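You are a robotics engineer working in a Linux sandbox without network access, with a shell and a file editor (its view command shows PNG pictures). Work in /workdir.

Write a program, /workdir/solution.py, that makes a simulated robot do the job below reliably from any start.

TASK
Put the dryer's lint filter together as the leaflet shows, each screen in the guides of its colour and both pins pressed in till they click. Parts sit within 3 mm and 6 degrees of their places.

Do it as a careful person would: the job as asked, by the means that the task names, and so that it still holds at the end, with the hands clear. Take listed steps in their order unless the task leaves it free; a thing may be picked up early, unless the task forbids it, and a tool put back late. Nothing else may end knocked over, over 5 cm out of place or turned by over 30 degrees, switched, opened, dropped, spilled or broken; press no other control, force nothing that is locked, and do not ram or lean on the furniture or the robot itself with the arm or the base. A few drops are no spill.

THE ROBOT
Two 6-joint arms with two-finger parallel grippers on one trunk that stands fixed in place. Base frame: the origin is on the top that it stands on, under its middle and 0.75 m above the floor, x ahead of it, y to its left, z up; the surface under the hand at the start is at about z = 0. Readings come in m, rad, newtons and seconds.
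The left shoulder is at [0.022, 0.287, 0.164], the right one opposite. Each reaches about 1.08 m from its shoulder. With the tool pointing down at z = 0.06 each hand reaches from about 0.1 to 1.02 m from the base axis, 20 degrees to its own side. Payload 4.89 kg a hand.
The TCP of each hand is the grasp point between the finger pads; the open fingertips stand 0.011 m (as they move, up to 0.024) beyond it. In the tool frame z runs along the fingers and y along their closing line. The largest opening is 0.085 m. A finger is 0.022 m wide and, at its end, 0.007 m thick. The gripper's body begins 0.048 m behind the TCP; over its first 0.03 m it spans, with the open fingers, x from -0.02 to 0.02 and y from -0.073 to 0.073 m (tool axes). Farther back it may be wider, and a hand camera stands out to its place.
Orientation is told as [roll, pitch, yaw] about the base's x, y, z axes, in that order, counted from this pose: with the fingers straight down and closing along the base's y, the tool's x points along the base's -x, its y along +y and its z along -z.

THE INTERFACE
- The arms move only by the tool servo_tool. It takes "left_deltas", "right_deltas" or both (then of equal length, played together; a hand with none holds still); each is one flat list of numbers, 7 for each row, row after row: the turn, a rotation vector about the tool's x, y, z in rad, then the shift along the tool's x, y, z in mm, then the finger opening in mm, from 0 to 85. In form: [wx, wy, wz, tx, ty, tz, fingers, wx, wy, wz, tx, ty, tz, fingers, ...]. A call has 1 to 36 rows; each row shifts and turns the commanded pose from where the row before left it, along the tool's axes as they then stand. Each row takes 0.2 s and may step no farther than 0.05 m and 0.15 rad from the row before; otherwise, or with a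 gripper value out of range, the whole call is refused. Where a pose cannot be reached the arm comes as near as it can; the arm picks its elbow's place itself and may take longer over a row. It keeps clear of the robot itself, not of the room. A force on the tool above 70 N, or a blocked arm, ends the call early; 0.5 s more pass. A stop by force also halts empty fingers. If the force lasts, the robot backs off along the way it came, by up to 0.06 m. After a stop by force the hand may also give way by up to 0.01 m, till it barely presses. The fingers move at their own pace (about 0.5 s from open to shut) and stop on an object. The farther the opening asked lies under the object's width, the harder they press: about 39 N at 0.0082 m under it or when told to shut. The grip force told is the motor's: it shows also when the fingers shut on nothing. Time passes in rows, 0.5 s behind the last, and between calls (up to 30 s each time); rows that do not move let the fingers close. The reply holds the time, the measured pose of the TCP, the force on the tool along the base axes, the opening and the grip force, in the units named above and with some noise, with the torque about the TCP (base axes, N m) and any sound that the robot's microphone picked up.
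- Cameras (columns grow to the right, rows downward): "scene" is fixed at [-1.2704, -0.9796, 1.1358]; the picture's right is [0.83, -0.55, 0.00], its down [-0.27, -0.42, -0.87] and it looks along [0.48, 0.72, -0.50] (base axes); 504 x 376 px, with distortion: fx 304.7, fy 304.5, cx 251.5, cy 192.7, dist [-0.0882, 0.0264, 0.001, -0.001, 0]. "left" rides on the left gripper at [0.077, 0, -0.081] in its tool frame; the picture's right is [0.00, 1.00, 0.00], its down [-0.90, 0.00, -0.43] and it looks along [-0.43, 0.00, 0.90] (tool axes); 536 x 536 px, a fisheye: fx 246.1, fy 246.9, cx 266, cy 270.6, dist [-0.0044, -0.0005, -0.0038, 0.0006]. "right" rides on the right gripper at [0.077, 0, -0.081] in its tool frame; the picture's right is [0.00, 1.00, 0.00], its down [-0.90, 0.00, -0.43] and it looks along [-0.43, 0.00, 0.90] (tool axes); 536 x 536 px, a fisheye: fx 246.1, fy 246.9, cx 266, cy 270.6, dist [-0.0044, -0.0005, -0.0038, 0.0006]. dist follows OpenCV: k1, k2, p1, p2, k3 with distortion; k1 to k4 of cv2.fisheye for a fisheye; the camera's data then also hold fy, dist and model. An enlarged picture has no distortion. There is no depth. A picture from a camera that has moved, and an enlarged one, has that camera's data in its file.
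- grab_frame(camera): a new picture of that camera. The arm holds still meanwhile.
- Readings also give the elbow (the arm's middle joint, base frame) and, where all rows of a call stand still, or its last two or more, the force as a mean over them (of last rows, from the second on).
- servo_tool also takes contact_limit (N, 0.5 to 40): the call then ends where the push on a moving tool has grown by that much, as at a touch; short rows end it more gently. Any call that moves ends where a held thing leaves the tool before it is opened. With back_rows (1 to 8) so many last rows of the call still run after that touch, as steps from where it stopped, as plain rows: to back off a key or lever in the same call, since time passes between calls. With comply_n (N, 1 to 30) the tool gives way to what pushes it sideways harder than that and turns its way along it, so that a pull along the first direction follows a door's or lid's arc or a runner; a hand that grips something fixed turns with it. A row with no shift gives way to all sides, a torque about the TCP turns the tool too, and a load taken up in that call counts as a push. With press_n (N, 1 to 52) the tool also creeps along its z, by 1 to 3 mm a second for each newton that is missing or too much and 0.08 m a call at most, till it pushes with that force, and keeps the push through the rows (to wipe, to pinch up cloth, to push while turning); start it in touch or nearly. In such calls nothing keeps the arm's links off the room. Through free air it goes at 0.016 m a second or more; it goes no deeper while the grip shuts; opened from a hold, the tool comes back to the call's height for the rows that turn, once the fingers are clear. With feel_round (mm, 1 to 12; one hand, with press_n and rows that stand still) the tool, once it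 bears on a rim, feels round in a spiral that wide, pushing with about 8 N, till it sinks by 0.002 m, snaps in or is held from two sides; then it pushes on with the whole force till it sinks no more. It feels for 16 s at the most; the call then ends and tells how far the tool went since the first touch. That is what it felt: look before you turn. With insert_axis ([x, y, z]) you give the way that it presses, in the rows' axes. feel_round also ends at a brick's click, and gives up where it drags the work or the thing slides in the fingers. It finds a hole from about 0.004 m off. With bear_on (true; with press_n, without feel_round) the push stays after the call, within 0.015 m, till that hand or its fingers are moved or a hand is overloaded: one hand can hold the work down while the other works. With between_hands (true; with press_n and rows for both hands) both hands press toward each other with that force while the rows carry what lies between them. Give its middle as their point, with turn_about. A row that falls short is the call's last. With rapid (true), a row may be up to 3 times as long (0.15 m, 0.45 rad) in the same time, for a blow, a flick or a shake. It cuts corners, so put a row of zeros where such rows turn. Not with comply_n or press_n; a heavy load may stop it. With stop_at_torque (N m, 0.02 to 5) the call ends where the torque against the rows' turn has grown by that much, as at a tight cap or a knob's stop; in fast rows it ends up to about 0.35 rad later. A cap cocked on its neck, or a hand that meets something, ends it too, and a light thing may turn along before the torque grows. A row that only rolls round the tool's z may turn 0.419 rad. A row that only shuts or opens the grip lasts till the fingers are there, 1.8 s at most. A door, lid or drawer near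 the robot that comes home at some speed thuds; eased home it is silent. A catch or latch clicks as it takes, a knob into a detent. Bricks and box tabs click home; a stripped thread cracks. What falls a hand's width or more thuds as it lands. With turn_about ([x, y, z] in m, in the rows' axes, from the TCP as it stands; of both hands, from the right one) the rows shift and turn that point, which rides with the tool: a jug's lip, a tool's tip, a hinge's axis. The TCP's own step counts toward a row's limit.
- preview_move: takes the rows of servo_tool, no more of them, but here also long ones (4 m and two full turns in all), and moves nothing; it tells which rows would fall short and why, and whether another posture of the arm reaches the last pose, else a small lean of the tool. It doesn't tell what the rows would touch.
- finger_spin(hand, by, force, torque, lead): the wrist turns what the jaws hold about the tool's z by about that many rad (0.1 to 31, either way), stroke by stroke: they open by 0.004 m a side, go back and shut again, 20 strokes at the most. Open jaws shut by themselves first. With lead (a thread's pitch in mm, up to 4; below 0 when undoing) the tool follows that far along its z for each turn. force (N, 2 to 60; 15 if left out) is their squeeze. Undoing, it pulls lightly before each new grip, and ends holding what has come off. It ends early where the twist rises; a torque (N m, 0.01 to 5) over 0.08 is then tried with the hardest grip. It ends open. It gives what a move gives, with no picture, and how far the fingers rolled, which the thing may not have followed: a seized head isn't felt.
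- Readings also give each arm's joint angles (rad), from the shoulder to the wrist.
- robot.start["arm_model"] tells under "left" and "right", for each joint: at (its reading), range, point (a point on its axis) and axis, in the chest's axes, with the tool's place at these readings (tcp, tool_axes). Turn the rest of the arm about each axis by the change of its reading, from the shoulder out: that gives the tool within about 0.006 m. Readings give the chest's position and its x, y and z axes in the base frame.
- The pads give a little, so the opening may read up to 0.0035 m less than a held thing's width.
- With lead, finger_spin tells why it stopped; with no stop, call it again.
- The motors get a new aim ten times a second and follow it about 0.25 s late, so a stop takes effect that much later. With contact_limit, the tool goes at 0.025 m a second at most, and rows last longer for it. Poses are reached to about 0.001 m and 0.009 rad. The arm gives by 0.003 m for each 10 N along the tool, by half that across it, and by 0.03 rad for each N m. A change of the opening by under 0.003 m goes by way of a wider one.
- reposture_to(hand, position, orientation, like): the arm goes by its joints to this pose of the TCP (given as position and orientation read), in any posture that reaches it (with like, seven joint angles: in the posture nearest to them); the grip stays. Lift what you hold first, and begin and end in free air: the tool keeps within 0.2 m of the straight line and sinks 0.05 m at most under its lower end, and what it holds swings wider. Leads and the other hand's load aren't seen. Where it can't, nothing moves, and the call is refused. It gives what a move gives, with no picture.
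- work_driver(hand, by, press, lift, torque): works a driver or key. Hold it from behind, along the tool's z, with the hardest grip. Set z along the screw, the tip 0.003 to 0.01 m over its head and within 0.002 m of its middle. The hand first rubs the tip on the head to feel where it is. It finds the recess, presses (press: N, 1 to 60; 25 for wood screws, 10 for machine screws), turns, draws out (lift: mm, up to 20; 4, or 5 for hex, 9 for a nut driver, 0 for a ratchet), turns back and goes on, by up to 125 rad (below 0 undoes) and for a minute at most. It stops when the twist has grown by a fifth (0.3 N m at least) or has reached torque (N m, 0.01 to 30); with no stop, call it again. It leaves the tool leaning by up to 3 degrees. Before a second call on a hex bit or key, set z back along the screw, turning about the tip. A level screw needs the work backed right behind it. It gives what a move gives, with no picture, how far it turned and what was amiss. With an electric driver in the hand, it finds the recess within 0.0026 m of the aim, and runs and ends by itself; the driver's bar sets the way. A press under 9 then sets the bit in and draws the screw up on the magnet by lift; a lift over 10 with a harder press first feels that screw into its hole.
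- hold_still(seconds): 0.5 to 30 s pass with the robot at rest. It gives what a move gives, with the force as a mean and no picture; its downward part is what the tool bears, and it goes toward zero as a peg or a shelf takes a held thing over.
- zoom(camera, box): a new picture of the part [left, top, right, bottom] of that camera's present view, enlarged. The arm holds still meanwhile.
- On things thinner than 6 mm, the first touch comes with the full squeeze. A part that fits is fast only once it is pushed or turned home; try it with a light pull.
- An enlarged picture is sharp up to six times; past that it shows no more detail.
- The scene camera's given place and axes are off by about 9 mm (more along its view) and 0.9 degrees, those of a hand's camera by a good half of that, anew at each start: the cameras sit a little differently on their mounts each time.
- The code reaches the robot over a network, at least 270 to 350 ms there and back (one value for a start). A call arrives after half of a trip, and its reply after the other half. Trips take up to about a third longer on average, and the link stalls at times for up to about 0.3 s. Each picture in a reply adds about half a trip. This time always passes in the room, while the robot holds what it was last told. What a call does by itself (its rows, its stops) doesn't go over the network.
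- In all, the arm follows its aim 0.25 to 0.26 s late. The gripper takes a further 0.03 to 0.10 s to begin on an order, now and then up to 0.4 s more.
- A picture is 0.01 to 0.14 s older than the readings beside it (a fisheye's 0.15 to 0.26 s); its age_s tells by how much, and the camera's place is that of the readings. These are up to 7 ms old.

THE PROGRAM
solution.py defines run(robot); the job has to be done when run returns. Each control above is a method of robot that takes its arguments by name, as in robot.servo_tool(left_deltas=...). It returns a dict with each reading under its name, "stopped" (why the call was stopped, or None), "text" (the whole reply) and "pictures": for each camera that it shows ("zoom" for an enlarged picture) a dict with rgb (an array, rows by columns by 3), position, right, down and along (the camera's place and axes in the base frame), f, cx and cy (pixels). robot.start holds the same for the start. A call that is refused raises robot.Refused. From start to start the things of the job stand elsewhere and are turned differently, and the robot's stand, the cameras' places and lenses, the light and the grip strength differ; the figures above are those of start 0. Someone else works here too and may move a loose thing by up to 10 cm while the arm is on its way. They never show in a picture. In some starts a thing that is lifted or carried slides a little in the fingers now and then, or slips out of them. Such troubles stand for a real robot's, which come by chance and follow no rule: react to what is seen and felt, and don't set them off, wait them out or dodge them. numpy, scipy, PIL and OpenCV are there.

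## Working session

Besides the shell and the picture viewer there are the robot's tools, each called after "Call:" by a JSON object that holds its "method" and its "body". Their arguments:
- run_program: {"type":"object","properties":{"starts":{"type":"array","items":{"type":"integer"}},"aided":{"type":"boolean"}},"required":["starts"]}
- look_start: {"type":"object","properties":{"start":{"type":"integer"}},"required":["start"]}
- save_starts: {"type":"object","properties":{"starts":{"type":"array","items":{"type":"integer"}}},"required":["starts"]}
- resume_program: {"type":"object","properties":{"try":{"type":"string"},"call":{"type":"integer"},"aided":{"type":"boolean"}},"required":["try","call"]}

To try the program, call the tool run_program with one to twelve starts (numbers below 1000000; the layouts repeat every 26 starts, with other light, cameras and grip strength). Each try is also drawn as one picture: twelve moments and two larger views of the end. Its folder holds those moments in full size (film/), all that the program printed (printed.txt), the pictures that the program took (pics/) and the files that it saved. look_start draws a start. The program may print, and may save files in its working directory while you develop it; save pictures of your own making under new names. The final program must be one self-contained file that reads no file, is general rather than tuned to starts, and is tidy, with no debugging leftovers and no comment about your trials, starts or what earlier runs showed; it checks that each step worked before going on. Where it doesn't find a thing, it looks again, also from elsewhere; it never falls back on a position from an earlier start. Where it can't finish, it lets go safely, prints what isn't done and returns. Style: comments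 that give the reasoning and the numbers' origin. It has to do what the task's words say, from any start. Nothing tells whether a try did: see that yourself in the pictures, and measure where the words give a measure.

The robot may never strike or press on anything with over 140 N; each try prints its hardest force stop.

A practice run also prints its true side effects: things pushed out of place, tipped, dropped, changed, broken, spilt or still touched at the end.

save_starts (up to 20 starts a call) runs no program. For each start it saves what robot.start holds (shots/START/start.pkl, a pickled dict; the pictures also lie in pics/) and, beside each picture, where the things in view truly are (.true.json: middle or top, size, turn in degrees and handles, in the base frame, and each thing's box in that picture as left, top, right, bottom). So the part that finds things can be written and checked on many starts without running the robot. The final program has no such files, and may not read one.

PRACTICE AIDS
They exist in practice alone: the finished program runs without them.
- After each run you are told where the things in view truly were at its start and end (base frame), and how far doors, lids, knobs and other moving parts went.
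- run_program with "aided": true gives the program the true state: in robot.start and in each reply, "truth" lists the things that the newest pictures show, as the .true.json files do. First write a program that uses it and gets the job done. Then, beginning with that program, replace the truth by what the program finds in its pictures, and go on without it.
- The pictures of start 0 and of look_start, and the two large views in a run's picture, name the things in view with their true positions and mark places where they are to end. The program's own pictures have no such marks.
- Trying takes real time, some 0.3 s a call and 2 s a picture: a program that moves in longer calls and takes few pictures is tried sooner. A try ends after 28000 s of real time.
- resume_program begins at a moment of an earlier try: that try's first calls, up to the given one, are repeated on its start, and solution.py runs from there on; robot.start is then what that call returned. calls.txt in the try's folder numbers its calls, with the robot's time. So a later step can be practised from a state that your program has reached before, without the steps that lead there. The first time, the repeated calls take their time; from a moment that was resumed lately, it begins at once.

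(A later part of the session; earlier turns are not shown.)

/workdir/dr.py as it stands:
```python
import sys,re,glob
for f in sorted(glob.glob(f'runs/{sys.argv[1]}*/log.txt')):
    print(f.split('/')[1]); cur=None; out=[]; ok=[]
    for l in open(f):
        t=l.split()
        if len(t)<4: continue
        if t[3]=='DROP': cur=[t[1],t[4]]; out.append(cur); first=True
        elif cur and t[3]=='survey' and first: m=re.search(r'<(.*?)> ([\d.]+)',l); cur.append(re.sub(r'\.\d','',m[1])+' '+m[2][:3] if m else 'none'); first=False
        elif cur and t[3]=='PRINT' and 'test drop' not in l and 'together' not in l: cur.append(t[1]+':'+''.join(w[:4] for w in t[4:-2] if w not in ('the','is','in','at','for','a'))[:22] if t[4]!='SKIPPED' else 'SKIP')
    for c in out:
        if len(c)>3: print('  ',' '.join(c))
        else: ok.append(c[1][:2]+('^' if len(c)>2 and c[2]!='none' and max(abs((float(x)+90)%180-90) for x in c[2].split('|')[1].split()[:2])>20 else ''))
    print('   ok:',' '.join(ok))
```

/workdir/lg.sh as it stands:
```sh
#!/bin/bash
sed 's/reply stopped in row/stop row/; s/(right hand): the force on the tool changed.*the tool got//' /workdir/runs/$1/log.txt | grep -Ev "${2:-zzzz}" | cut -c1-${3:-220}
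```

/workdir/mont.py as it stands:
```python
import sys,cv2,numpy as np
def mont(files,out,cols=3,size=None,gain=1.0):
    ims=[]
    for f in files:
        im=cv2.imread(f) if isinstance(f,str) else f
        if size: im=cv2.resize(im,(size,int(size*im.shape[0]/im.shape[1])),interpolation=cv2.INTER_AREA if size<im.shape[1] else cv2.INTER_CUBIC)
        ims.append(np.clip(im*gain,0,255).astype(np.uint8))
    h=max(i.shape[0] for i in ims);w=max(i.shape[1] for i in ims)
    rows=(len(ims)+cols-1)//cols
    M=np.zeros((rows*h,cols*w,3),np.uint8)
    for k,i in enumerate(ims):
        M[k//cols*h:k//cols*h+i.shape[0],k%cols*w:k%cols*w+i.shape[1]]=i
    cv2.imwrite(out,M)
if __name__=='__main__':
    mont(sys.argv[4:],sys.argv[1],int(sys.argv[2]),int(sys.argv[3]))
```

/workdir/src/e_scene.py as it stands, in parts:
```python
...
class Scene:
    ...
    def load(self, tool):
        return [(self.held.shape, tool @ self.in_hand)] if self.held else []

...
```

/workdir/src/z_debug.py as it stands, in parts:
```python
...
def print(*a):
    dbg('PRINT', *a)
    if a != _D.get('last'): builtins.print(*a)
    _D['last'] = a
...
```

Call:
{"method": "run_program", "body": {"starts": [79,82,86,88,68,70,71,75]}}

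```text
start 79: the program ran to its end; ended at 1020 s after 1004 calls; force stops 0; side effects: none; picture: runs/025_start79/film.png
truly, at the start (base frame, m): filter housing middle [0.319, 0.026, 0.026], turned -112.0 degrees; orange mesh screen middle [0.387, 0.202, 0.039], turned -90.0 degrees; green mesh screen middle [0.388, 0.312, 0.039], turned -90.0 degrees; purple mesh screen middle [0.387, 0.257, 0.039], turned -90.0 degrees; filter foam block middle [0.077, 0.161, 0.03], turned 37.0 degrees; filter foam block middle [0.182, 0.058, 0.03], turned -162.0 degrees; seal frame middle [0.25, -0.245, 0.023], turned -91.0 degrees; filter cover middle [0.38, -0.246, 0.032], turned -91.0 degrees; locking pin middle [0.181, 0.312, 0.02], turned -141.0 degrees; locking pin middle [0.277, 0.189, 0.028], turned 37.0 degrees; lint filter leaflet middle [0.56, 0.018, 0.133], turned -90.0 degrees; lint filter parts board middle [0.332, 0.258, 0.017], turned -90.0 degrees; cream trolley middle [0.488, 0.525, 0.382], turned -90.0 degrees; trolley castor middle [0.307, 0.433, 0.028], turned to 0.0 degrees (shut 0.0, open 360.0); trolley wheel middle [0.302, 0.433, 0.015], turned to 0.0 degrees (shut 0.0, open 360.0); lint filter fittings board middle [0.314, -0.245, 0.01], turned -91.0 degrees
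truly, at the end (base frame, m): filter housing middle [0.319, 0.027, 0.026], turned -112.0 degrees; orange mesh screen middle [0.341, 0.083, 0.038], turned -112.0 degrees; green mesh screen middle [0.319, 0.027, 0.038], turned -112.0 degrees; purple mesh screen middle [0.296, -0.028, 0.038], turned 68.0 degrees; filter foam block middle [0.309, -0.001, 0.037], turned -112.0 degrees; filter foam block middle [0.33, 0.054, 0.037], turned -112.0 degrees; seal frame middle [0.318, 0.026, 0.043], turned 68.0 degrees; filter cover middle [0.32, 0.027, 0.07], turned 68.0 degrees; locking pin middle [0.154, 0.213, 0.02], turned 112.0 degrees; locking pin middle [0.358, 0.125, 0.048], turned -61.0 degrees; lint filter parts board middle [0.332, 0.258, 0.017], turned -90.0 degrees; trolley castor middle [0.307, 0.433, 0.028], turned to 0.0 degrees (shut 0.0, open 360.0); trolley wheel middle [0.302, 0.433, 0.015], turned to 0.0 degrees (shut 0.0, open 360.0)
truly, parts that move: trolley castor turns from 0 (shut) to 360 (open) degrees: 0 at the start, 0 to 0 on the way, 0 at the end; trolley wheel turns from 0 (shut) to 360 (open) degrees: 0 at the start, 0 to 0 on the way, 0 at the end; top white drawer unit drawer slides from 0 (shut) to 475 (open) mm: 0 at the start, 0 to 0 on the way, 0 at the end; second white drawer unit drawer slides from 0 (shut) to 475 (open) mm: 0 at the start, 0 to 0 on the way, 0 at the end; right white cupboard door turns from 0 (shut) to 108 (open) degrees: 0 at the start, 0 to 0 on the way, 0 at the end; trolley castor turns from 0 (shut) to 360 (open) degrees: 0 at the start, 0 to 0 on the way, 0 at the end; trolley castor turns from 0 (shut) to 360 (open) degrees: 0 at the start, 0 to 0 on the way, 0 at the end; trolley wheel turns from 0 (shut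) to 360 (open) degrees: 0 at the start, 0 to 0 on the way, 0 at the end
the hand didn't arrive (test drop); looking again
no way to take the pin; looking again
the pin wasn't found; looking again
SKIPPED pin
the filter is together

start 82: the program ran to its end; ended at 1011 s after 709 calls; force stops 0; side effects: none; picture: runs/025_start82/film.png
truly, at the start (base frame, m): filter housing middle [0.272, -0.004, 0.026], turned -7.0 degrees; orange mesh screen middle [0.365, 0.198, 0.039], turned -90.0 degrees; green mesh screen middle [0.365, 0.308, 0.039], turned -90.0 degrees; purple mesh screen middle [0.365, 0.253, 0.039], turned -90.0 degrees; filter foam block middle [0.319, 0.148, 0.03], turned 82.0 degrees; filter foam block middle [0.05, 0.15, 0.03], turned 156.0 degrees; seal frame middle [0.249, -0.253, 0.023], turned -89.0 degrees; filter cover middle [0.379, -0.251, 0.032], turned -89.0 degrees; locking pin middle [0.21, 0.153, 0.02], turned -156.0 degrees; locking pin middle [0.398, 0.121, 0.02], turned -172.0 degrees; lint filter leaflet middle [0.56, 0.018, 0.133], turned -90.0 degrees; lint filter parts board middle [0.31, 0.253, 0.017], turned -90.0 degrees; trolley castor middle [0.307, 0.433, 0.028], turned to 0.0 degrees (shut 0.0, open 360.0); lint filter fittings board middle [0.313, -0.252, 0.01], turned -89.0 degrees; cream trolley middle [0.488, 0.525, 0.382], turned -90.0 degrees; trolley wheel middle [0.302, 0.433, 0.015], turned to 0.0 degrees (shut 0.0, open 360.0)
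truly, at the end (base frame, m): filter housing middle [0.273, -0.002, 0.026], turned -7.0 degrees; orange mesh screen middle [0.213, 0.005, 0.038], turned -7.0 degrees; green mesh screen middle [0.273, -0.002, 0.038], turned -7.0 degrees; purple mesh screen middle [0.333, -0.01, 0.038], turned 172.0 degrees; filter foam block middle [0.244, 0.002, 0.037], turned 173.0 degrees; filter foam block middle [0.303, -0.006, 0.037], turned 173.0 degrees; seal frame middle [0.272, -0.001, 0.043], turned -7.0 degrees; filter cover middle [0.273, -0.002, 0.07], turned 173.0 degrees; locking pin middle [0.168, 0.011, 0.048], turned 71.0 degrees; locking pin middle [0.378, -0.016, 0.048], turned 40.0 degrees; lint filter leaflet middle [0.56, 0.018, 0.133], turned -90.0 degrees; lint filter fittings board middle [0.313, -0.252, 0.01], turned -89.0 degrees; lint filter parts board middle [0.31, 0.253, 0.017], turned -90.0 degrees; top white drawer unit drawer middle [0.169, -0.17, -0.111], slid to 0.0 (shut 0.0, open 0.475)
truly, parts that move: trolley castor turns from 0 (shut) to 360 (open) degrees: 0 at the start, 0 to 0 on the way, 0 at the end; trolley wheel turns from 0 (shut) to 360 (open) degrees: 0 at the start, 0 to 0 on the way, 0 at the end; top white drawer unit drawer slides from 0 (shut) to 475 (open) mm: 0 at the start, 0 to 0 on the way, 0 at the end; second white drawer unit drawer slides from 0 (shut) to 475 (open) mm: 0 at the start, 0 to 0 on the way, 0 at the end; right white cupboard door turns from 0 (shut) to 108 (open) degrees: 0 at the start, 0 to 0 on the way, 0 at the end; trolley castor turns from 0 (shut) to 360 (open) degrees: 0 at the start, 0 to 0 on the way, 0 at the end; trolley wheel turns from 0 (shut) to 360 (open) degrees: 0 at the start,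 0 to 0 on the way, 0 at the end; trolley castor turns from 0 (shut) to 360 (open) degrees: 0 at the start, 0 to 0 on the way, 0 at the end
the hand didn't arrive (test drop); looking again
the pin was laid down for a better grasp; looking again
the filter is together

start 86: the program ran to its end; ended at 1047 s after 929 calls; force stops 0; side effects: none; picture: runs/025_start86/film.png
truly, at the start (base frame, m): filter housing middle [0.183, 0.017, 0.026], turned 115.0 degrees; orange mesh screen middle [0.361, 0.216, 0.039], turned -94.0 degrees; green mesh screen middle [0.368, 0.326, 0.039], turned -94.0 degrees; purple mesh screen middle [0.364, 0.271, 0.039], turned -94.0 degrees; filter foam block middle [0.388, 0.132, 0.03], turned 111.0 degrees; filter foam block middle [0.206, 0.226, 0.038], turned -83.0 degrees; seal frame middle [0.258, -0.271, 0.023], turned -89.0 degrees; filter cover middle [0.388, -0.269, 0.032], turned -89.0 degrees; locking pin middle [0.401, -0.006, 0.02], turned -95.0 degrees; locking pin middle [0.14, 0.283, 0.02], turned 14.0 degrees; lint filter leaflet middle [0.56, 0.018, 0.133], turned -90.0 degrees; lint filter parts board middle [0.309, 0.275, 0.017], turned -94.0 degrees; cream trolley middle [0.488, 0.525, 0.382], turned -90.0 degrees; trolley castor middle [0.307, 0.433, 0.028], turned to 0.0 degrees (shut 0.0, open 360.0); lint filter fittings board middle [0.322, -0.27, 0.01], turned -89.0 degrees; trolley wheel middle [0.302, 0.433, 0.015], turned to 0.0 degrees (shut 0.0, open 360.0)
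truly, at the end (base frame, m): filter housing middle [0.183, 0.015, 0.026], turned 115.0 degrees; orange mesh screen middle [0.208, -0.039, 0.038], turned -65.0 degrees; green mesh screen middle [0.183, 0.016, 0.038], turned -65.0 degrees; purple mesh screen middle [0.158, 0.07, 0.038], turned 115.0 degrees; filter foam block middle [0.17, 0.044, 0.037], turned -65.0 degrees; filter foam block middle [0.195, -0.011, 0.037], turned -65.0 degrees; seal frame middle [0.184, 0.015, 0.043], turned 115.0 degrees; filter cover middle [0.183, 0.016, 0.07], turned 115.0 degrees; locking pin middle [0.227, -0.081, 0.048], turned -49.0 degrees; locking pin middle [0.14, 0.23, 0.02], turned -30.0 degrees; lint filter parts board middle [0.309, 0.274, 0.017], turned -94.0 degrees; trolley castor middle [0.307, 0.433, 0.028], turned to 0.0 degrees (shut 0.0, open 360.0); trolley wheel middle [0.302, 0.433, 0.015], turned to 0.0 degrees (shut 0.0, open 360.0); lint filter leaflet middle [0.56, 0.018, 0.133], turned -90.0 degrees
truly, parts that move: trolley castor turns from 0 (shut) to 360 (open) degrees: 0 at the start, 0 to 0 on the way, 0 at the end; trolley wheel turns from 0 (shut) to 360 (open) degrees: 0 at the start, 0 to 0 on the way, 0 at the end; top white drawer unit drawer slides from 0 (shut) to 475 (open) mm: 0 at the start, 0 to 0 on the way, 0 at the end; second white drawer unit drawer slides from 0 (shut) to 475 (open) mm: 0 at the start, 0 to 0 on the way, 0 at the end; trolley castor turns from 0 (shut) to 360 (open) degrees: 0 at the start, 0 to 0 on the way, 0 at the end; trolley wheel turns from 0 (shut) to 360 (open) degrees: 0 at the start, 0 to 0 on the way, 0 at the end; trolley castor turns from 0 (shut) to 360 (open) degrees: 0 at the start, 0 to 0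 on the way, 0 at the end; trolley wheel turns from 0 (shut) to 360 (open) degrees: 0 at the start, 0 to 0 on the way, 0 at the end
the hand didn't arrive (test drop); looking again
the hand didn't arrive (stopped in row 1 (right hand): the held thing left the tool; the commanded pose is now the measured one); looking again
the hand didn't arrive (test drop); looking again
the hand can't get there; looking again
SKIPPED pin
the filter is together

start 88: the program ran to its end; ended at 1087 s after 749 calls; force stops 0; side effects: none; picture: runs/025_start88/film.png
truly, at the start (base frame, m): filter housing middle [0.264, 0.001, 0.026], turned 38.0 degrees; orange mesh screen middle [0.38, 0.179, 0.039], turned -88.0 degrees; green mesh screen middle [0.376, 0.289, 0.039], turned -88.0 degrees; purple mesh screen middle [0.378, 0.234, 0.039], turned -88.0 degrees; filter foam block middle [0.12, 0.155, 0.03], turned 82.0 degrees; filter foam block middle [0.148, 0.228, 0.03], turned 125.0 degrees; seal frame middle [0.261, -0.254, 0.023], turned -90.0 degrees; filter cover middle [0.391, -0.254, 0.032], turned -90.0 degrees; locking pin middle [0.436, 0.031, 0.02], turned 102.0 degrees; locking pin middle [0.467, 0.258, 0.02], turned 51.0 degrees; lint filter parts board middle [0.323, 0.232, 0.017], turned -88.0 degrees; lint filter leaflet middle [0.56, 0.018, 0.133], turned -90.0 degrees; trolley castor middle [0.307, 0.433, 0.028], turned to 0.0 degrees (shut 0.0, open 360.0); trolley wheel middle [0.302, 0.433, 0.015], turned to 0.0 degrees (shut 0.0, open 360.0); cream trolley middle [0.488, 0.525, 0.382], turned -90.0 degrees; toy panda middle [0.69, 0.285, 0.05], turned -90.0 degrees
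truly, at the end (base frame, m): filter housing middle [0.261, 0.0, 0.026], turned 39.0 degrees; orange mesh screen middle [0.214, -0.037, 0.038], turned -141.0 degrees; green mesh screen middle [0.261, 0.001, 0.038], turned -141.0 degrees; purple mesh screen middle [0.307, 0.038, 0.038], turned -141.0 degrees; filter foam block middle [0.238, -0.019, 0.037], turned 39.0 degrees; filter foam block middle [0.286, 0.019, 0.037], turned -141.0 degrees; seal frame middle [0.26, 0.0, 0.043], turned 39.0 degrees; filter cover middle [0.262, 0.0, 0.07], turned -141.0 degrees; locking pin middle [0.179, -0.066, 0.048], turned 36.0 degrees; locking pin middle [0.344, 0.067, 0.048], turned 122.0 degrees; lint filter leaflet middle [0.56, 0.018, 0.133], turned -90.0 degrees; lint filter parts board middle [0.323, 0.232, 0.017], turned -88.0 degrees; lint filter fittings board middle [0.325, -0.254, 0.01], turned -90.0 degrees; trolley castor middle [0.307, 0.433, 0.028], turned to 0.0 degrees (shut 0.0, open 360.0); top white drawer unit drawer middle [0.169, -0.17, -0.111], slid to 0.0 (shut 0.0, open 0.475); trolley wheel middle [0.302, 0.433, 0.015], turned to 0.0 degrees (shut 0.0, open 360.0)
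truly, parts that move: trolley castor turns from 0 (shut) to 360 (open) degrees: 0 at the start, 0 to 0 on the way, 0 at the end; trolley wheel turns from 0 (shut) to 360 (open) degrees: 0 at the start, 0 to 0 on the way, 0 at the end; top white drawer unit drawer slides from 0 (shut) to 475 (open) mm: 0 at the start, 0 to 0 on the way, 0 at the end; second white drawer unit drawer slides from 0 (shut) to 475 (open) mm: 0 at the start, 0 to 0 on the way, 0 at the end; trolley castor turns from 0 (shut) to 360 (open) degrees: 0 at the start, 0 to 0 on the way, 0 at the end; trolley castor turns from 0 (shut) to 360 (open) degrees: 0 at the start, 0 to 0 on the way, 0 at the end; trolley wheel turns from 0 (shut) to 360 (open) degrees: 0 at the start, 0 to 0 on the way, 0 at the end; trolley wheel turns from 0 (shut) to 360 (open) degrees: 0 at the start, 0 to 0 on the way, 0 at the end
the hand didn't arrive (test drop); looking again
the seal frame was laid down for a better grasp; looking again
the hand didn't arrive (test drop); looking again
the hand didn't arrive (stopped in row 8 (right hand): the held thing left the tool; the commanded pose is now the measured one); looking again
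the hand didn't arrive (test drop); looking again
the filter is together

start 68: the program ran to its end; ended at 1183 s after 861 calls; force stops 0; side effects: none; picture: runs/025_start68/film.png
truly, at the start (base frame, m): filter housing middle [0.289, 0.016, 0.026], turned -85.0 degrees; orange mesh screen middle [0.365, 0.198, 0.039], turned -90.0 degrees; green mesh screen middle [0.365, 0.308, 0.039], turned -90.0 degrees; purple mesh screen middle [0.365, 0.253, 0.039], turned -90.0 degrees; filter foam block middle [0.131, 0.074, 0.03], turned -19.0 degrees; filter foam block middle [0.178, -0.043, 0.03], turned -160.0 degrees; seal frame middle [0.247, -0.26, 0.023], turned -86.0 degrees; filter cover middle [0.377, -0.252, 0.032], turned -86.0 degrees; locking pin middle [0.423, 0.101, 0.02], turned -53.0 degrees; locking pin middle [0.378, 0.35, 0.02], turned 104.0 degrees; lint filter parts board middle [0.31, 0.253, 0.017], turned -90.0 degrees; lint filter leaflet middle [0.56, 0.018, 0.133], turned -90.0 degrees; cream trolley middle [0.488, 0.525, 0.382], turned -90.0 degrees; trolley castor middle [0.307, 0.433, 0.028], turned to 0.0 degrees (shut 0.0, open 360.0); trolley wheel middle [0.302, 0.433, 0.015], turned to 0.0 degrees (shut 0.0, open 360.0); lint filter fittings board middle [0.311, -0.256, 0.01], turned -86.0 degrees
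truly, at the end (base frame, m): filter housing middle [0.29, 0.016, 0.026], turned -84.0 degrees; orange mesh screen middle [0.284, 0.076, 0.038], turned -84.0 degrees; green mesh screen middle [0.291, 0.015, 0.038], turned 97.0 degrees; purple mesh screen middle [0.297, -0.044, 0.038], turned -84.0 degrees; filter foam block middle [0.294, -0.014, 0.037], turned 96.0 degrees; filter foam block middle [0.288, 0.045, 0.037], turned 96.0 degrees; seal frame middle [0.29, 0.016, 0.043], turned -84.0 degrees; filter cover middle [0.291, 0.016, 0.07], turned 96.0 degrees; locking pin middle [0.279, 0.121, 0.048], turned 107.0 degrees; locking pin middle [0.302, -0.09, 0.048], turned -168.0 degrees; lint filter fittings board middle [0.311, -0.256, 0.01], turned -86.0 degrees; lint filter leaflet middle [0.56, 0.018, 0.133], turned -90.0 degrees; top white drawer unit drawer middle [0.169, -0.17, -0.111], slid to 0.0 (shut 0.0, open 0.475); lint filter parts board middle [0.31, 0.252, 0.017], turned -90.0 degrees
truly, parts that move: trolley castor turns from 0 (shut) to 360 (open) degrees: 0 at the start, 0 to 29.7 on the way, 29.7 at the end; trolley wheel turns from 0 (shut) to 360 (open) degrees: 0 at the start, -33.9 to 0 on the way, -33.9 at the end; top white drawer unit drawer slides from 0 (shut) to 475 (open) mm: 0 at the start, 0 to 0 on the way, 0 at the end; second white drawer unit drawer slides from 0 (shut) to 475 (open) mm: 0 at the start, 0 to 0 on the way, 0 at the end; third white drawer unit drawer slides from 0 (shut) to 475 (open) mm: 0 at the start, 0 to 0 on the way, 0 at the end; trolley castor turns from 0 (shut) to 360 (open) degrees: 0 at the start, 0 to 0 on the way, 0 at the end; trolley wheel turns from 0 (shut) to 360 (open) degrees: 0 at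 the start, 0 to 0 on the way, 0 at the end; trolley castor turns from 0 (shut) to 360 (open) degrees: 0 at the start, 0 to 0 on the way, 0 at the end
the hand didn't arrive (test drop); looking again
the hand didn't arrive (stopped in row 1 (right hand): the held thing left the tool; the commanded pose is now the measured one); looking again
the hand didn't arrive (test drop); looking again
something is in the way at the pin; looking again
the pin was laid down for a better grasp; looking again
the filter is together

start 70: the program ran to its end; ended at 1040 s after 731 calls; force stops 0; side effects: none; picture: runs/025_start70/film.png
truly, at the start (base frame, m): filter housing middle [0.29, 0.018, 0.026], turned -90.0 degrees; orange mesh screen middle [0.365, 0.198, 0.039], turned -90.0 degrees; green mesh screen middle [0.365, 0.308, 0.039], turned -90.0 degrees; purple mesh screen middle [0.365, 0.253, 0.039], turned -90.0 degrees; filter foam block middle [0.187, -0.042, 0.03], turned 165.0 degrees; filter foam block middle [0.12, 0.135, 0.03], turned -29.0 degrees; seal frame middle [0.248, -0.249, 0.023], turned -88.0 degrees; filter cover middle [0.378, -0.245, 0.032], turned -88.0 degrees; locking pin middle [0.425, 0.093, 0.02], turned 83.0 degrees; locking pin middle [0.364, 0.161, 0.02], turned 180.0 degrees; lint filter parts board middle [0.31, 0.253, 0.017], turned -90.0 degrees; lint filter leaflet middle [0.56, 0.018, 0.133], turned -90.0 degrees; trolley castor middle [0.307, 0.433, 0.028], turned to 0.0 degrees (shut 0.0, open 360.0); trolley wheel middle [0.302, 0.433, 0.015], turned to 0.0 degrees (shut 0.0, open 360.0); cream trolley middle [0.488, 0.525, 0.382], turned -90.0 degrees; toy panda middle [0.69, 0.285, 0.05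], turned -90.0 degrees
truly, at the end (base frame, m): filter housing middle [0.292, 0.014, 0.026], turned -90.0 degrees; orange mesh screen middle [0.291, 0.074, 0.038], turned -90.0 degrees; green mesh screen middle [0.292, 0.014, 0.038], turned -90.0 degrees; purple mesh screen middle [0.293, -0.046, 0.038], turned -90.0 degrees; filter foam block middle [0.292, 0.043, 0.037], turned -90.0 degrees; filter foam block middle [0.291, -0.016, 0.037], turned -90.0 degrees; seal frame middle [0.291, 0.014, 0.043], turned 90.0 degrees; filter cover middle [0.292, 0.014, 0.07], turned -90.0 degrees; locking pin middle [0.291, 0.12, 0.048], turned -127.0 degrees; locking pin middle [0.292, -0.092, 0.048], turned -66.0 degrees; lint filter fittings board middle [0.312, -0.247, 0.01], turned -88.0 degrees; lint filter leaflet middle [0.56, 0.018, 0.133], turned -90.0 degrees; top white drawer unit drawer middle [0.169, -0.17, -0.111], slid to 0.0 (shut 0.0, open 0.475); lint filter parts board middle [0.311, 0.252, 0.017], turned -90.0 degrees
truly, parts that move: trolley castor turns from 0 (shut) to 360 (open) degrees: 0 at the start, 0 to 0 on the way, 0 at the end; trolley wheel turns from 0 (shut) to 360 (open) degrees: 0 at the start, 0 to 0 on the way, 0 at the end; top white drawer unit drawer slides from 0 (shut) to 475 (open) mm: 0 at the start, 0 to 0 on the way, 0 at the end; second white drawer unit drawer slides from 0 (shut) to 475 (open) mm: 0 at the start, 0 to 0 on the way, 0 at the end; third white drawer unit drawer slides from 0 (shut) to 475 (open) mm: 0 at the start, 0 to 0 on the way, 0 at the end; trolley castor turns from 0 (shut) to 360 (open) degrees: 0 at the start, 0 to 0 on the way, 0 at the end; trolley wheel turns from 0 (shut) to 360 (open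) degrees: 0 at the start, 0 to 0 on the way, 0 at the end; trolley castor turns from 0 (shut) to 360 (open) degrees: 0 at the start, 0 to 0 on the way, 0 at the end
the hand didn't arrive (test drop); looking again
the pin was laid down for a better grasp; looking again
the filter is together

start 71: the program ran to its end; ended at 1220 s after 1023 calls; force stops 0; side effects: trolley tipped; trolley on the floor; trolley was pushed out of place; lint roller was pushed out of place; trolley was dropped, not set down; picture: runs/025_start71/film.png
truly, at the start (base frame, m): filter housing middle [0.242, -0.019, 0.026], turned -166.0 degrees; orange mesh screen middle [0.327, 0.197, 0.039], turned -88.0 degrees; green mesh screen middle [0.323, 0.307, 0.039], turned -88.0 degrees; purple mesh screen middle [0.325, 0.252, 0.039], turned -88.0 degrees; filter foam block middle [0.208, 0.311, 0.038], turned -88.0 degrees; filter foam block middle [0.131, 0.123, 0.03], turned 9.0 degrees; seal frame middle [0.194, -0.251, 0.023], turned -90.0 degrees; filter cover middle [0.324, -0.25, 0.032], turned -90.0 degrees; locking pin middle [0.084, 0.087, 0.02], turned 4.0 degrees; locking pin middle [0.103, 0.211, 0.02], turned 154.0 degrees; lint filter leaflet middle [0.51, 0.015, 0.133], turned -89.0 degrees; cream trolley middle [0.361, 0.646, 0.382], turned -95.0 degrees; trolley castor middle [0.53, 0.544, 0.028], turned to -78.2 degrees (shut 0.0, open 360.0); trolley wheel middle [0.529, 0.549, 0.015], turned to 22.2 degrees (shut 0.0, open 360.0); yellow toy chick middle [0.616, 0.341, 0.025], turned -84.0 degrees; purple toy tulip middle [0.652, 0.349, 0.021], turned -96.0 degrees
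truly, at the end (base frame, m): filter housing middle [0.244, -0.019, 0.026], turned -166.0 degrees; orange mesh screen middle [0.302, -0.004, 0.038], turned 14.0 degrees; green mesh screen middle [0.244, -0.018, 0.038], turned 14.0 degrees; purple mesh screen middle [0.185, -0.033, 0.038], turned 14.0 degrees; filter foam block middle [0.215, -0.025, 0.037], turned -166.0 degrees; filter foam block middle [0.273, -0.01, 0.037], turned 14.0 degrees; filter cover middle [0.244, -0.019, 0.07], turned -166.0 degrees; locking pin middle [0.346, 0.007, 0.048], turned 168.0 degrees; locking pin middle [0.44, 0.239, 0.009], turned -11.0 degrees; lint filter parts board middle [0.27, 0.251, 0.017], turned -88.0 degrees; lint filter leaflet middle [0.51, 0.015, 0.133], turned -89.0 degrees; toy panda middle [0.635, 0.272, 0.05], turned -119.0 degrees; yellow toy chick middle [0.616, 0.341, 0.025], turned -84.0 degrees; green toy stand middle [0.634, 0.285, 0.009], turned -87.0 degrees; purple toy tulip middle [0.652, 0.349, 0.021], turned -96.0 degrees
truly, parts that move: trolley castor turns from 0 (shut) to 360 (open) degrees: -78.2 at the start, -78.2 to -78.2 on the way, -78.2 at the end; trolley wheel turns from 0 (shut) to 360 (open) degrees: 22.2 at the start, 22.2 to 22.2 on the way, 22.2 at the end; top white drawer unit drawer slides from 0 (shut) to 475 (open) mm: 0 at the start, 0 to 0 on the way, 0 at the end; second white drawer unit drawer slides from 0 (shut) to 475 (open) mm: 0 at the start, 0 to 0 on the way, 0 at the end; right white cupboard door turns from 0 (shut) to 108 (open) degrees: 0 at the start, 0 to 0 on the way, 0 at the end; third white drawer unit drawer slides from 0 (shut) to 475 (open) mm: 0 at the start, 0 to 0 on the way, 0 at the end
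the hand didn't arrive (test drop); looking again
the orange screen was laid down for a better grasp; looking again
the hand didn't arrive (test drop); looking again
the pin was laid down for a better grasp; looking again
the pin isn't where it was; looking again
the pin was laid down for a better grasp; looking again
the pin isn't where it was; looking again
no way to take the pin; looking again
SKIPPED pin
the filter is together

start 75: the program ran to its end; ended at 1117 s after 786 calls; force stops 0; side effects: none; picture: runs/025_start75/film.png
truly, at the start (base frame, m): filter housing middle [0.21, -0.035, 0.026], turned 5.0 degrees; orange mesh screen middle [0.381, 0.216, 0.039], turned -94.0 degrees; green mesh screen middle [0.388, 0.326, 0.039], turned -94.0 degrees; purple mesh screen middle [0.385, 0.271, 0.039], turned -94.0 degrees; filter foam block middle [0.232, 0.152, 0.03], turned -40.0 degrees; filter foam block middle [0.131, 0.259, 0.03], turned -134.0 degrees; seal frame middle [0.246, -0.265, 0.023], turned -86.0 degrees; filter cover middle [0.376, -0.257, 0.032], turned -86.0 degrees; locking pin middle [0.285, 0.238, 0.028], turned -97.0 degrees; locking pin middle [0.168, 0.08, 0.02], turned -105.0 degrees; lint filter parts board middle [0.33, 0.275, 0.017], turned -94.0 degrees; lint filter leaflet middle [0.56, 0.018, 0.133], turned -90.0 degrees; trolley castor middle [0.307, 0.433, 0.028], turned to 0.0 degrees (shut 0.0, open 360.0); trolley wheel middle [0.302, 0.433, 0.015], turned to 0.0 degrees (shut 0.0, open 360.0); cream trolley middle [0.488, 0.525, 0.382], turned -90.0 degrees; trolley castor middle [0.307, 0.617, 0.028], turned to 0.0 degrees (shut 0.0, open 360.0)
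truly, at the end (base frame, m): filter housing middle [0.208, -0.034, 0.026], turned 4.0 degrees; orange mesh screen middle [0.149, -0.038, 0.038], turned 4.0 degrees; green mesh screen middle [0.209, -0.033, 0.038], turned -176.0 degrees; purple mesh screen middle [0.268, -0.03, 0.038], turned -176.0 degrees; filter foam block middle [0.179, -0.035, 0.037], turned -176.0 degrees; filter foam block middle [0.239, -0.031, 0.037], turned 4.0 degrees; seal frame middle [0.208, -0.034, 0.043], turned 4.0 degrees; filter cover middle [0.208, -0.033, 0.07], turned 4.0 degrees; locking pin middle [0.314, -0.026, 0.048], turned 37.0 degrees; locking pin middle [0.103, -0.041, 0.048], turned 47.0 degrees; lint filter leaflet middle [0.56, 0.018, 0.133], turned -90.0 degrees; lint filter fittings board middle [0.31, -0.261, 0.01], turned -86.0 degrees; lint filter parts board middle [0.33, 0.276, 0.017], turned -94.0 degrees; top white drawer unit drawer middle [0.169, -0.17, -0.111], slid to 0.0 (shut 0.0, open 0.475)
truly, parts that move: trolley castor turns from 0 (shut) to 360 (open) degrees: 0 at the start, 0 to 0 on the way, 0 at the end; trolley wheel turns from 0 (shut) to 360 (open) degrees: 0 at the start, 0 to 0 on the way, 0 at the end; trolley castor turns from 0 (shut) to 360 (open) degrees: 0 at the start, 0 to 0 on the way, 0 at the end; top white drawer unit drawer slides from 0 (shut) to 475 (open) mm: 0 at the start, 0 to 0 on the way, 0 at the end; second white drawer unit drawer slides from 0 (shut) to 475 (open) mm: 0 at the start, 0 to 0 on the way, 0 at the end; trolley castor turns from 0 (shut) to 360 (open) degrees: 0 at the start, 0 to 0 on the way, 0 at the end; trolley wheel turns from 0 (shut) to 360 (open) degrees: 0 at the start, 0 to 0 on the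 way, 0 at the end; trolley wheel turns from 0 (shut) to 360 (open) degrees: 0 at the start, 0 to 0 on the way, 0 at the end
the hand didn't arrive (test drop); looking again
the filter is together
```

```bash
cd /workdir; python3 dr.py 025 | cut -c1-260; python3 audit.py runs/025_start{71,68} | cut -c1-200; ./lg.sh 025_start71 'preview|board|follow|hold|survey (seal|cover|pin|green|purple)' 170 | grep -v 'stop row\|lowered\|seated' | awk '$1<30 || /PRINT|DROP|orange/ || $1>880' | head -60
```

```text
025_start68
   v27 orange 364 197 39|178 0 89 0.6 v48:handdidnarri(storow1(r
   v93 pin 271 368 10|90 -0 77 0.9 v98:somewaypin; v100:pinwaslaiddownbettgras
   ok: se co
025_start70
   v94 pin 186 139 10|-88 -0 -79 0.9 v99:pinwaslaiddownbettgras
   ok: or^ se co
025_start71
   v27 orange 269 108 3|-15 -87 -4 0.8 v34:oranscrewaslaiddownbet
   v100 pin v100:pinwaslaiddownbettgras v102:pinisn'wheritwas; 264 180 20|-87 0 103 0.9 v107:pinwaslaiddownbettgras v109:pinisn'wheritwas; v117:nowaytotakepin; v125:nowaytotakepin; SKIP
   ok: se co
025_start75
   ok: or se co pi^
025_start79
   v88 pin 153 214 16|179 2 -70 0.9 v97:nowaytotakepin; v97:pinwasnfoun v97:pinwasnfoun v97:pinwasnfoun v97:pinwasnfoun SKIP
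   ok: or se co^
025_start82
   v91 pin 253 137 10|12 88 -82 0.9 v96:pinwaslaiddownbettgras
   ok: or se co
025_start86
   v27 orange 354 212 39|-0 4 -94 0.6 v32:handdidnarri(storow1(r
   v93 pin 140 229 17|-178 1 24 0.9 v100:handcan'getther v100:handcan'getther v100:handcan'getther v100:handcan'getther v100:handcan'getther SKIP
   ok: se co
025_start88
   v67 seal 250 -160 33|-0 -14 90 0.8 v75:sealframwaslaiddownbet
   v85 cover 246 -156 38|-3 -14 86 0.8 v90:handdidnarri(storow8(r
   ok: or^ pi
025_start71 leaflet 14 hand t1173 [0.43 0.23 0.14] | trolley 147 hand t482 [0.32 0.31 0.09] | trunk -43 wrist t850 [0.08 0.09 0.12]
025_start68 leaflet 20 hand t756 [0.42 0.1  0.05] | trolley -28 hand t926 [0.29 0.37 0.14] | trunk -15 wrist t164 [0.13 0.07 0.08]
 10.2 v-1 c2   reply heard: thud, thud <471.1 -63.5 360.2|180.0 0.0 180.0> [1.10 -0.60 -0.20] [-0.02 -0.01 0.01]
 17.7 v2 c9 find_housing <243.1 -23.1 -0.9|-0.2 -0.4 14.1> 0.946
 48.0 v9 c26 survey orange screen ((<327.4 196.5 38.8|1.1 -0.2 -88.3> 0.834))
200.1 v27 c119 inspect orange screen <328.0 198.0 40.1|179.6 -0.2 92.0> 0.741 0.774
222.2 v27 c136 DROP orange screen 13 0.613 <276.8 -5.8 155.8|-179.7 0.4 -76.2> 0
222.2 v27 c136 PRINT the hand didn't arrive (test drop); looking again
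237.6 v30 c147 survey orange screen ((<269.2 108.7 3.4|-15.8 -87.7 -4.9> 0.848) (<269.2 108.6 3.7|-13.2 -87.3 -7.3> 0.844))
282.7 v32 c172 inspect orange screen <270.2 110.1 2.5|24.9 -89.4 -45.8> 0.752 0.754
302.6 v34 c205 inspect orange screen <271.0 109.5 2.1|50.9 89.5 29.9> 0.705 0.754
346.9 v34 c250 PRINT the orange screen was laid down for a better grasp; looking again
364.6 v36 c278 inspect orange screen <27.8 240.5 2.7|153.2 -88.7 7.9> 0.609 0.529
390.0 v38 c323 inspect orange screen <28.9 241.1 2.4|-151.6 -89.5 -47.8> 0.664 0.677
632.1 v62 c520 DROP seal frame 6 0.243 <157.3 -43.9 115.5|179.3 -1.5 -138.3> 0
632.1 v62 c520 PRINT the hand didn't arrive (test drop); looking again
749.7 v79 c606 DROP cover 8 0.382 <249.7 -149.1 145.3|-179.9 -0.1 -134.4> 0.0046
749.7 v79 c606 PRINT the hand didn't arrive (test drop); looking again
885.3 v94 c700   reply heard: snap <345.2 7.0 79.9|179.9 -0.5 -166.2> [-0.40 -0.80 3.20] [-0.05 0.03 0.05]
887.7 v94 c701 pushed <345.9 7.4 48.4|-0.1 -0.2 13.6> [-5.70 -4.90 22]
900.1 v96 c743 plan inf None
900.1 v96 c750 plan 0.842 (0.021 <102.2 249.7 57.4|-180.0 0.0 -75.0> None)
927.8 v98 c756 inspect pin <110.3 249.2 10.9|172.1 86.8 -38.7> 0.92 0.889
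927.8 v98 c785 plan 8.9 (0.021 <100.0 255.3 28.7|180.0 3.1 149.2> <82.0 87.6 10.5|-150.0 -90.0 0.0>)
953.4 v100 c791 inspect pin <109.1 249.3 13.2|-93.0 4.9 59.5> 0.922 0.891
953.4 v100 c819 plan 8.52 (0.021 <98.8 255.3 31.0|180.0 3.0 149.7> <82.0 87.6 10.5|-150.0 -90.0 0.0>)
983.7 v100 c825 gripped 0.0209 [0.19 0.68 0.77 4.21 1.25 -3.28]
990.5 v100 c828   reply heard: thud <170.1 152.6 141.7|-177.9 0.7 -137.3> [0.20 0.20 -0.10] [0.00 0.01 0.02]
990.5 v100 c828 DROP pin 12 0.599 <170.1 152.6 141.7|-177.9 0.7 -137.3> 0.0117
1006.8 v100 c834 PRINT the pin was laid down for a better grasp; looking again
1007.9 v100 c852 plan 9.33 (0.021 <175.2 149.0 31.4|167.3 0.9 -137.1> <82.0 87.6 10.5|-150.0 -90.0 0.0>)
1025.7 v102 c858 inspect pin None 0 False
1025.7 v102 c858 PRINT the pin isn't where it was; looking again
1039.6 v105 c887 plan 8.69 (0.021 <254.2 177.9 39.0|180.0 -2.6 -166.3> <82.0 87.6 10.5|-150.0 -90.0 0.0>)
1062.0 v107 c893 inspect pin <266.1 181.0 18.3|-41.2 88.7 152.7> 0.94 0.921
1062.0 v107 c910 plan 8.65 (0.021 <255.4 178.4 36.8|180.0 -0.0 -166.1> <82.0 87.6 10.5|-150.0 -90.0 0.0>)
1087.8 v107 c916 gripped 0.0208 [-0.48 -0.26 -1.37 -0.48 1.94 -0.25]
1093.2 v107 c919   reply heard: thud / stopped in row 14 (right hand): the held thing left the tool; the commanded pose is now the measured one <226.7 144.6 139.0|179.8 0
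1109.4 v107 c925 PRINT the pin was laid down for a better grasp; looking again
1110.4 v107 c948 plan 9.86 (0.021 <225.9 145.2 30.4|179.8 0.1 -111.6> <82.0 87.6 10.5|-150.0 -90.0 0.0>)
1128.1 v109 c954 inspect pin None 0 False
1128.1 v109 c954 PRINT the pin isn't where it was; looking again
1158.2 v115 c973 plan inf None
1158.2 v115 c980 plan 3.32 (0.021 <437.6 245.5 56.6|180.0 15.0 120.0> None)
1171.1 v117 c986 inspect pin <438.6 240.8 11.9|-78.9 2.5 161.5> 0.868 1
1171.1 v117 c986 plan inf None
1171.1 v117 c986 PRINT no way to take the pin; looking again
1202.5 v123 c1015 plan 3.56 (0.021 <414.3 236.8 36.8|142.4 2.5 86.4> None)
1216.0 v125 c1021 inspect pin <438.3 241.6 11.9|-83.3 2.1 163.5> 0.785 0.891
1216.0 v125 c1021 plan inf None
1216.0 v125 c1021 PRINT no way to take the pin; looking again
1218.3 v125 c1022 PRINT SKIPPED pin
1219.7 v125 c1023 PRINT the filter is together
1219.7 v125 c1023 real 1.45e+03 cpu 202
```

View /workdir/runs/025_start71/film.png

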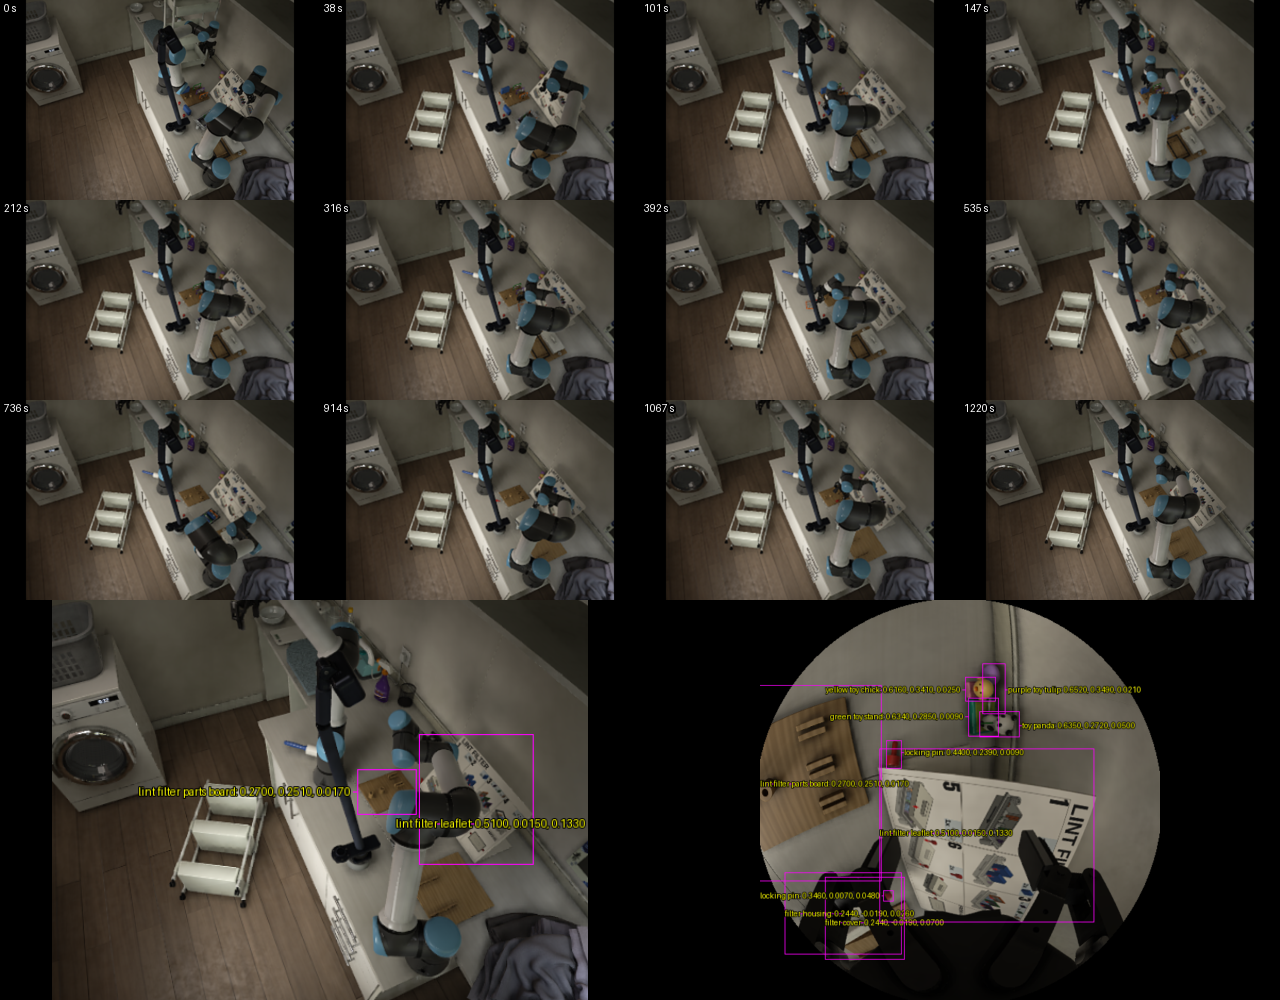

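Call:
{"method": "save_starts", "body": {"starts": [19,45,71,97,123,149]}}

```text
shots/19: start.pkl, pics/000_scene.true.json, pics/000_right.true.json, pics/000_left.true.json
shots/45: start.pkl, pics/000_scene.true.json, pics/000_right.true.json, pics/000_left.true.json
shots/71: start.pkl, pics/000_scene.true.json, pics/000_right.true.json, pics/000_left.true.json
shots/97: start.pkl, pics/000_scene.true.json, pics/000_right.true.json, pics/000_left.true.json
shots/123: start.pkl, pics/000_scene.true.json, pics/000_right.true.json, pics/000_left.true.json
shots/149: start.pkl, pics/000_scene.true.json, pics/000_right.true.json, pics/000_left.true.json
```

```bash
cd /workdir && ls runs | grep -E 'start(19|45)$'; cat > t33.py <<'EOF'
import pickle,glob,json,sys,numpy as np
for s in sys.argv[1:]:
    st=pickle.load(open(f'shots/{s}/start.pkl','rb')); tr=None
    for f in glob.glob(f'shots/{s}/pics/*.true.json'):
        d=json.load(open(f)); d=d if isinstance(d,list) else d.get('things',d)
        for x in d:
            if 'cream trolley' in x['name']: tr=(x['centre'],x['yaw'],x.get('tilt'))
    print(s,int(s)%26,st['left_position'],np.round(st['left_joint angles'],2),st['left_elbow'],st['left_wrist_force'],tr)
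EOF
python3 t33.py 19 45 71 97 123 149; ls *.py | tr '\n' ' '; python3 -c "
import cv2
from mont import mont
mont([cv2.resize(cv2.imread(f'shots/{s}/pics/000_{c}.png'),(560,420) if c=='scene' else (420,420)) for s in (19,71) for c in ('scene','left')],'v/a.png',2)"
```

```text
006_start19
008_start19
013_start19
19 19 [0.3487, 0.322, 0.361] [-0.13 -0.52  0.    1.91  1.39  1.57 -0.13] [-0.1508, 0.3838, 0.53] [0.2, -0.1, -0.2] ([0.361, 0.646, 0.382], -95.0, 0)
45 19 [0.3475, 0.323, 0.3497] [-0.13 -0.53  0.    1.94  1.42  1.57 -0.13] [-0.15, 0.3849, 0.5312] [0.4, -0.9, -0.3] ([0.361, 0.646, 0.382], -95.0, 0)
71 19 [0.4645, 0.451, 0.2583] [-0.41 -0.24  0.    2.01  1.77  1.57 -0.41] [-0.0325, 0.3721, 0.5778] [0.0, 0.1, 0.5] ([0.361, 0.646, 0.382], -95.0, 0)
97 19 [0.4692, 0.4461, 0.2773] [-0.4  -0.24  0.    1.96  1.72  1.57 -0.4 ] [-0.0301, 0.3769, 0.5805] [-0.8, 0.0, 0.2] ([0.361, 0.646, 0.382], -95.0, 0)
123 19 [0.4222, 0.3696, 0.3063] [-0.24 -0.36  0.    1.97  1.6   1.57 -0.24] [-0.0849, 0.3771, 0.5624] [-0.2, -0.2, 0.3] ([0.361, 0.646, 0.382], -95.0, 0)
149 19 [0.4962, 0.3719, 0.296] [-0.2  -0.17  0.    1.86  1.69  1.57 -0.2 ] [-0.0109, 0.3975, 0.5797] [-0.7, -0.3, -0.5] ([0.361, 0.646, 0.382], -95.0, 0)
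audit.py dr.py ed.py lay.py lib.py mont.py moved.py show.py sim.py sol_014.py sol_019.py sol_023.py solution.py t1.py t10.py t11.py t12.py t13.py t14.py t15.py t16.py t17.py t18.py t19.py t2.py t20.py t21.py t22.py t23.py t24.py t25.py t26.py t27.py t28.py t29.py t3.py t30.py t31.py t32.py t33.py t4.py t5.py t6.py t7.py t8.py t9.py 
```

View /workdir/v/a.png

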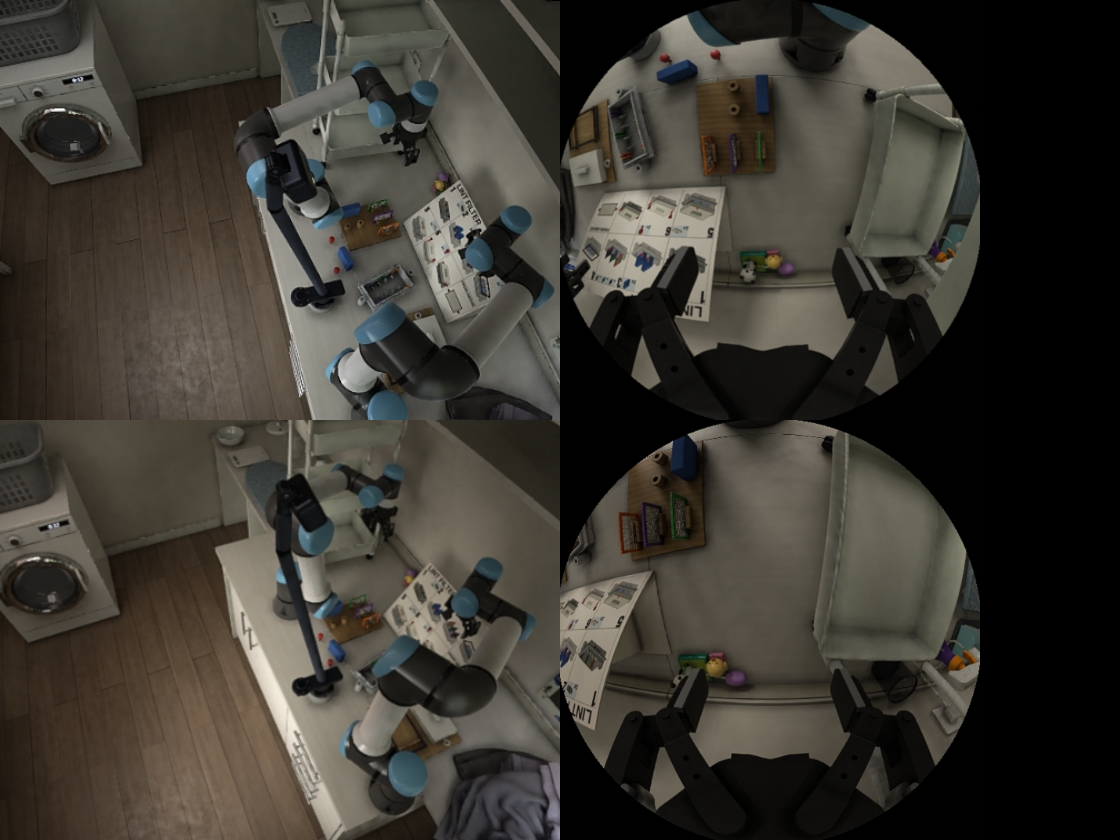

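```bash
cd /workdir && cat > t33.py <<'EOF'
import pickle,glob,json,sys,os,numpy as np
def info(s):
    st=pickle.load(open(f'shots/{s}/start.pkl','rb')); tr=None
    for f in glob.glob(f'shots/{s}/pics/*.true.json'):
        d=json.load(open(f)); d=d if isinstance(d,list) else d.get('things',d)
        for x in d:
            if 'cream trolley' in x['name']: tr=(x['centre'],x['yaw'])
    return st,tr
ALL=sorted(map(int,os.listdir('shots')),key=lambda s:(s%26,s))
if __name__=='__main__':
  last=None
  for s in ALL:
    st,tr=info(s)
    if s%26!=last: print(f'\n{s%26} T{tr and tr[0][:2]}',end=' '); last=s%26
    p=st['left_position'];q=st['left_joint angles']; print(f'{s}:({p[0]:.2f},{p[1]:.2f},{p[2]:.2f};{q[0]:.1f}{"" if q[5]>0 else "f"})'.replace('0.','.'),end=' ')
EOF
python3 t33.py
```

```text
0 T[0.488, 0.525] 0:(.33,.20,.33;.3) 
1 T[0.488, 0.525] 1:(.27,.28,.35;.0) 5019:(.25,.29,.29;-.0) 
2 T[0.488, 0.525] 2:(.34,.18,.36;.3) 
3 T[0.488, 0.475] 3:(.47,.71,.27;-.9) 29:(.47,.71,.27;-.9) 
4 T[0.488, 0.525] 4:(.32,.22,.36;.2) 888:(.33,.21,.28;.3) 
5 T[0.488, 0.525] 5:(.29,.26,.36;.1) 
6 T[0.488, 0.525] 6:(.30,.25,.27;.2) 
7 T[0.488, 0.475] 7:(.30,.25,.32;.1) 
8 T[0.488, 0.525] 8:(.35,.17,.29;.4) 
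9 T[0.488, 0.475] 9:(.47,.71,.27;-.9) 
10 T[0.488, 0.525] 10:(.32,.22,.32;.2) 
11 T[0.488, 0.525] 11:(.35,.16,.29;.4) 999:(.32,.22,.31;.2) 4015:(.34,.19,.36;.3) 
12 T[0.488, 0.475] 12:(.36,.15,.36;.4f) 38:(.34,.19,.36;-2.1) 
13 T[0.488, 0.525] 13:(.31,.24,.33;.2) 3003:(.29,.26,.32;.1) 
14 T[0.488, 0.525] 14:(.31,.24,.26;.2) 
15 T[0.488, 0.525] 15:(.25,.30,.29;-.1) 41:(.29,.26,.26;.1) 
16 T[0.488, 0.525] 16:(.32,.23,.36;.2) 6022:(.35,.17,.36;.4) 
17 T[0.488, 0.525] 17:(.30,.24,.36;.2) 
18 T[0.488, 0.525] 18:(.35,.17,.30;.4) 
19 T[0.361, 0.646] 19:(.35,.32,.36;-.1) 45:(.35,.32,.35;-.1) 71:(.46,.45,.26;-.4) 97:(.47,.45,.28;-.4) 123:(.42,.37,.31;-.2) 149:(.50,.37,.30;-.2) 
20 T[0.488, 0.525] 20:(.34,.18,.32;.3) 
21 T[0.488, 0.525] 21:(.34,.20,.29;.3) 12345:(.33,.20,.29;.3) 
22 T[0.488, 0.475] 22:(.47,.71,.27;-.9) 48:(.47,.71,.27;-.9) 2024:(.30,.24,.27;.2) 
23 T[0.488, 0.525] 23:(.31,.23,.31;.2) 777:(.30,.25,.36;.1) 
24 TNone 24:(.62,.49,.27;-.4) 50:(.62,.49,.27;-.4) 1012:(.62,.49,.27;-.4) 
25 T[0.488, 0.525] 25:(.34,.33,.26;-.2) 
```

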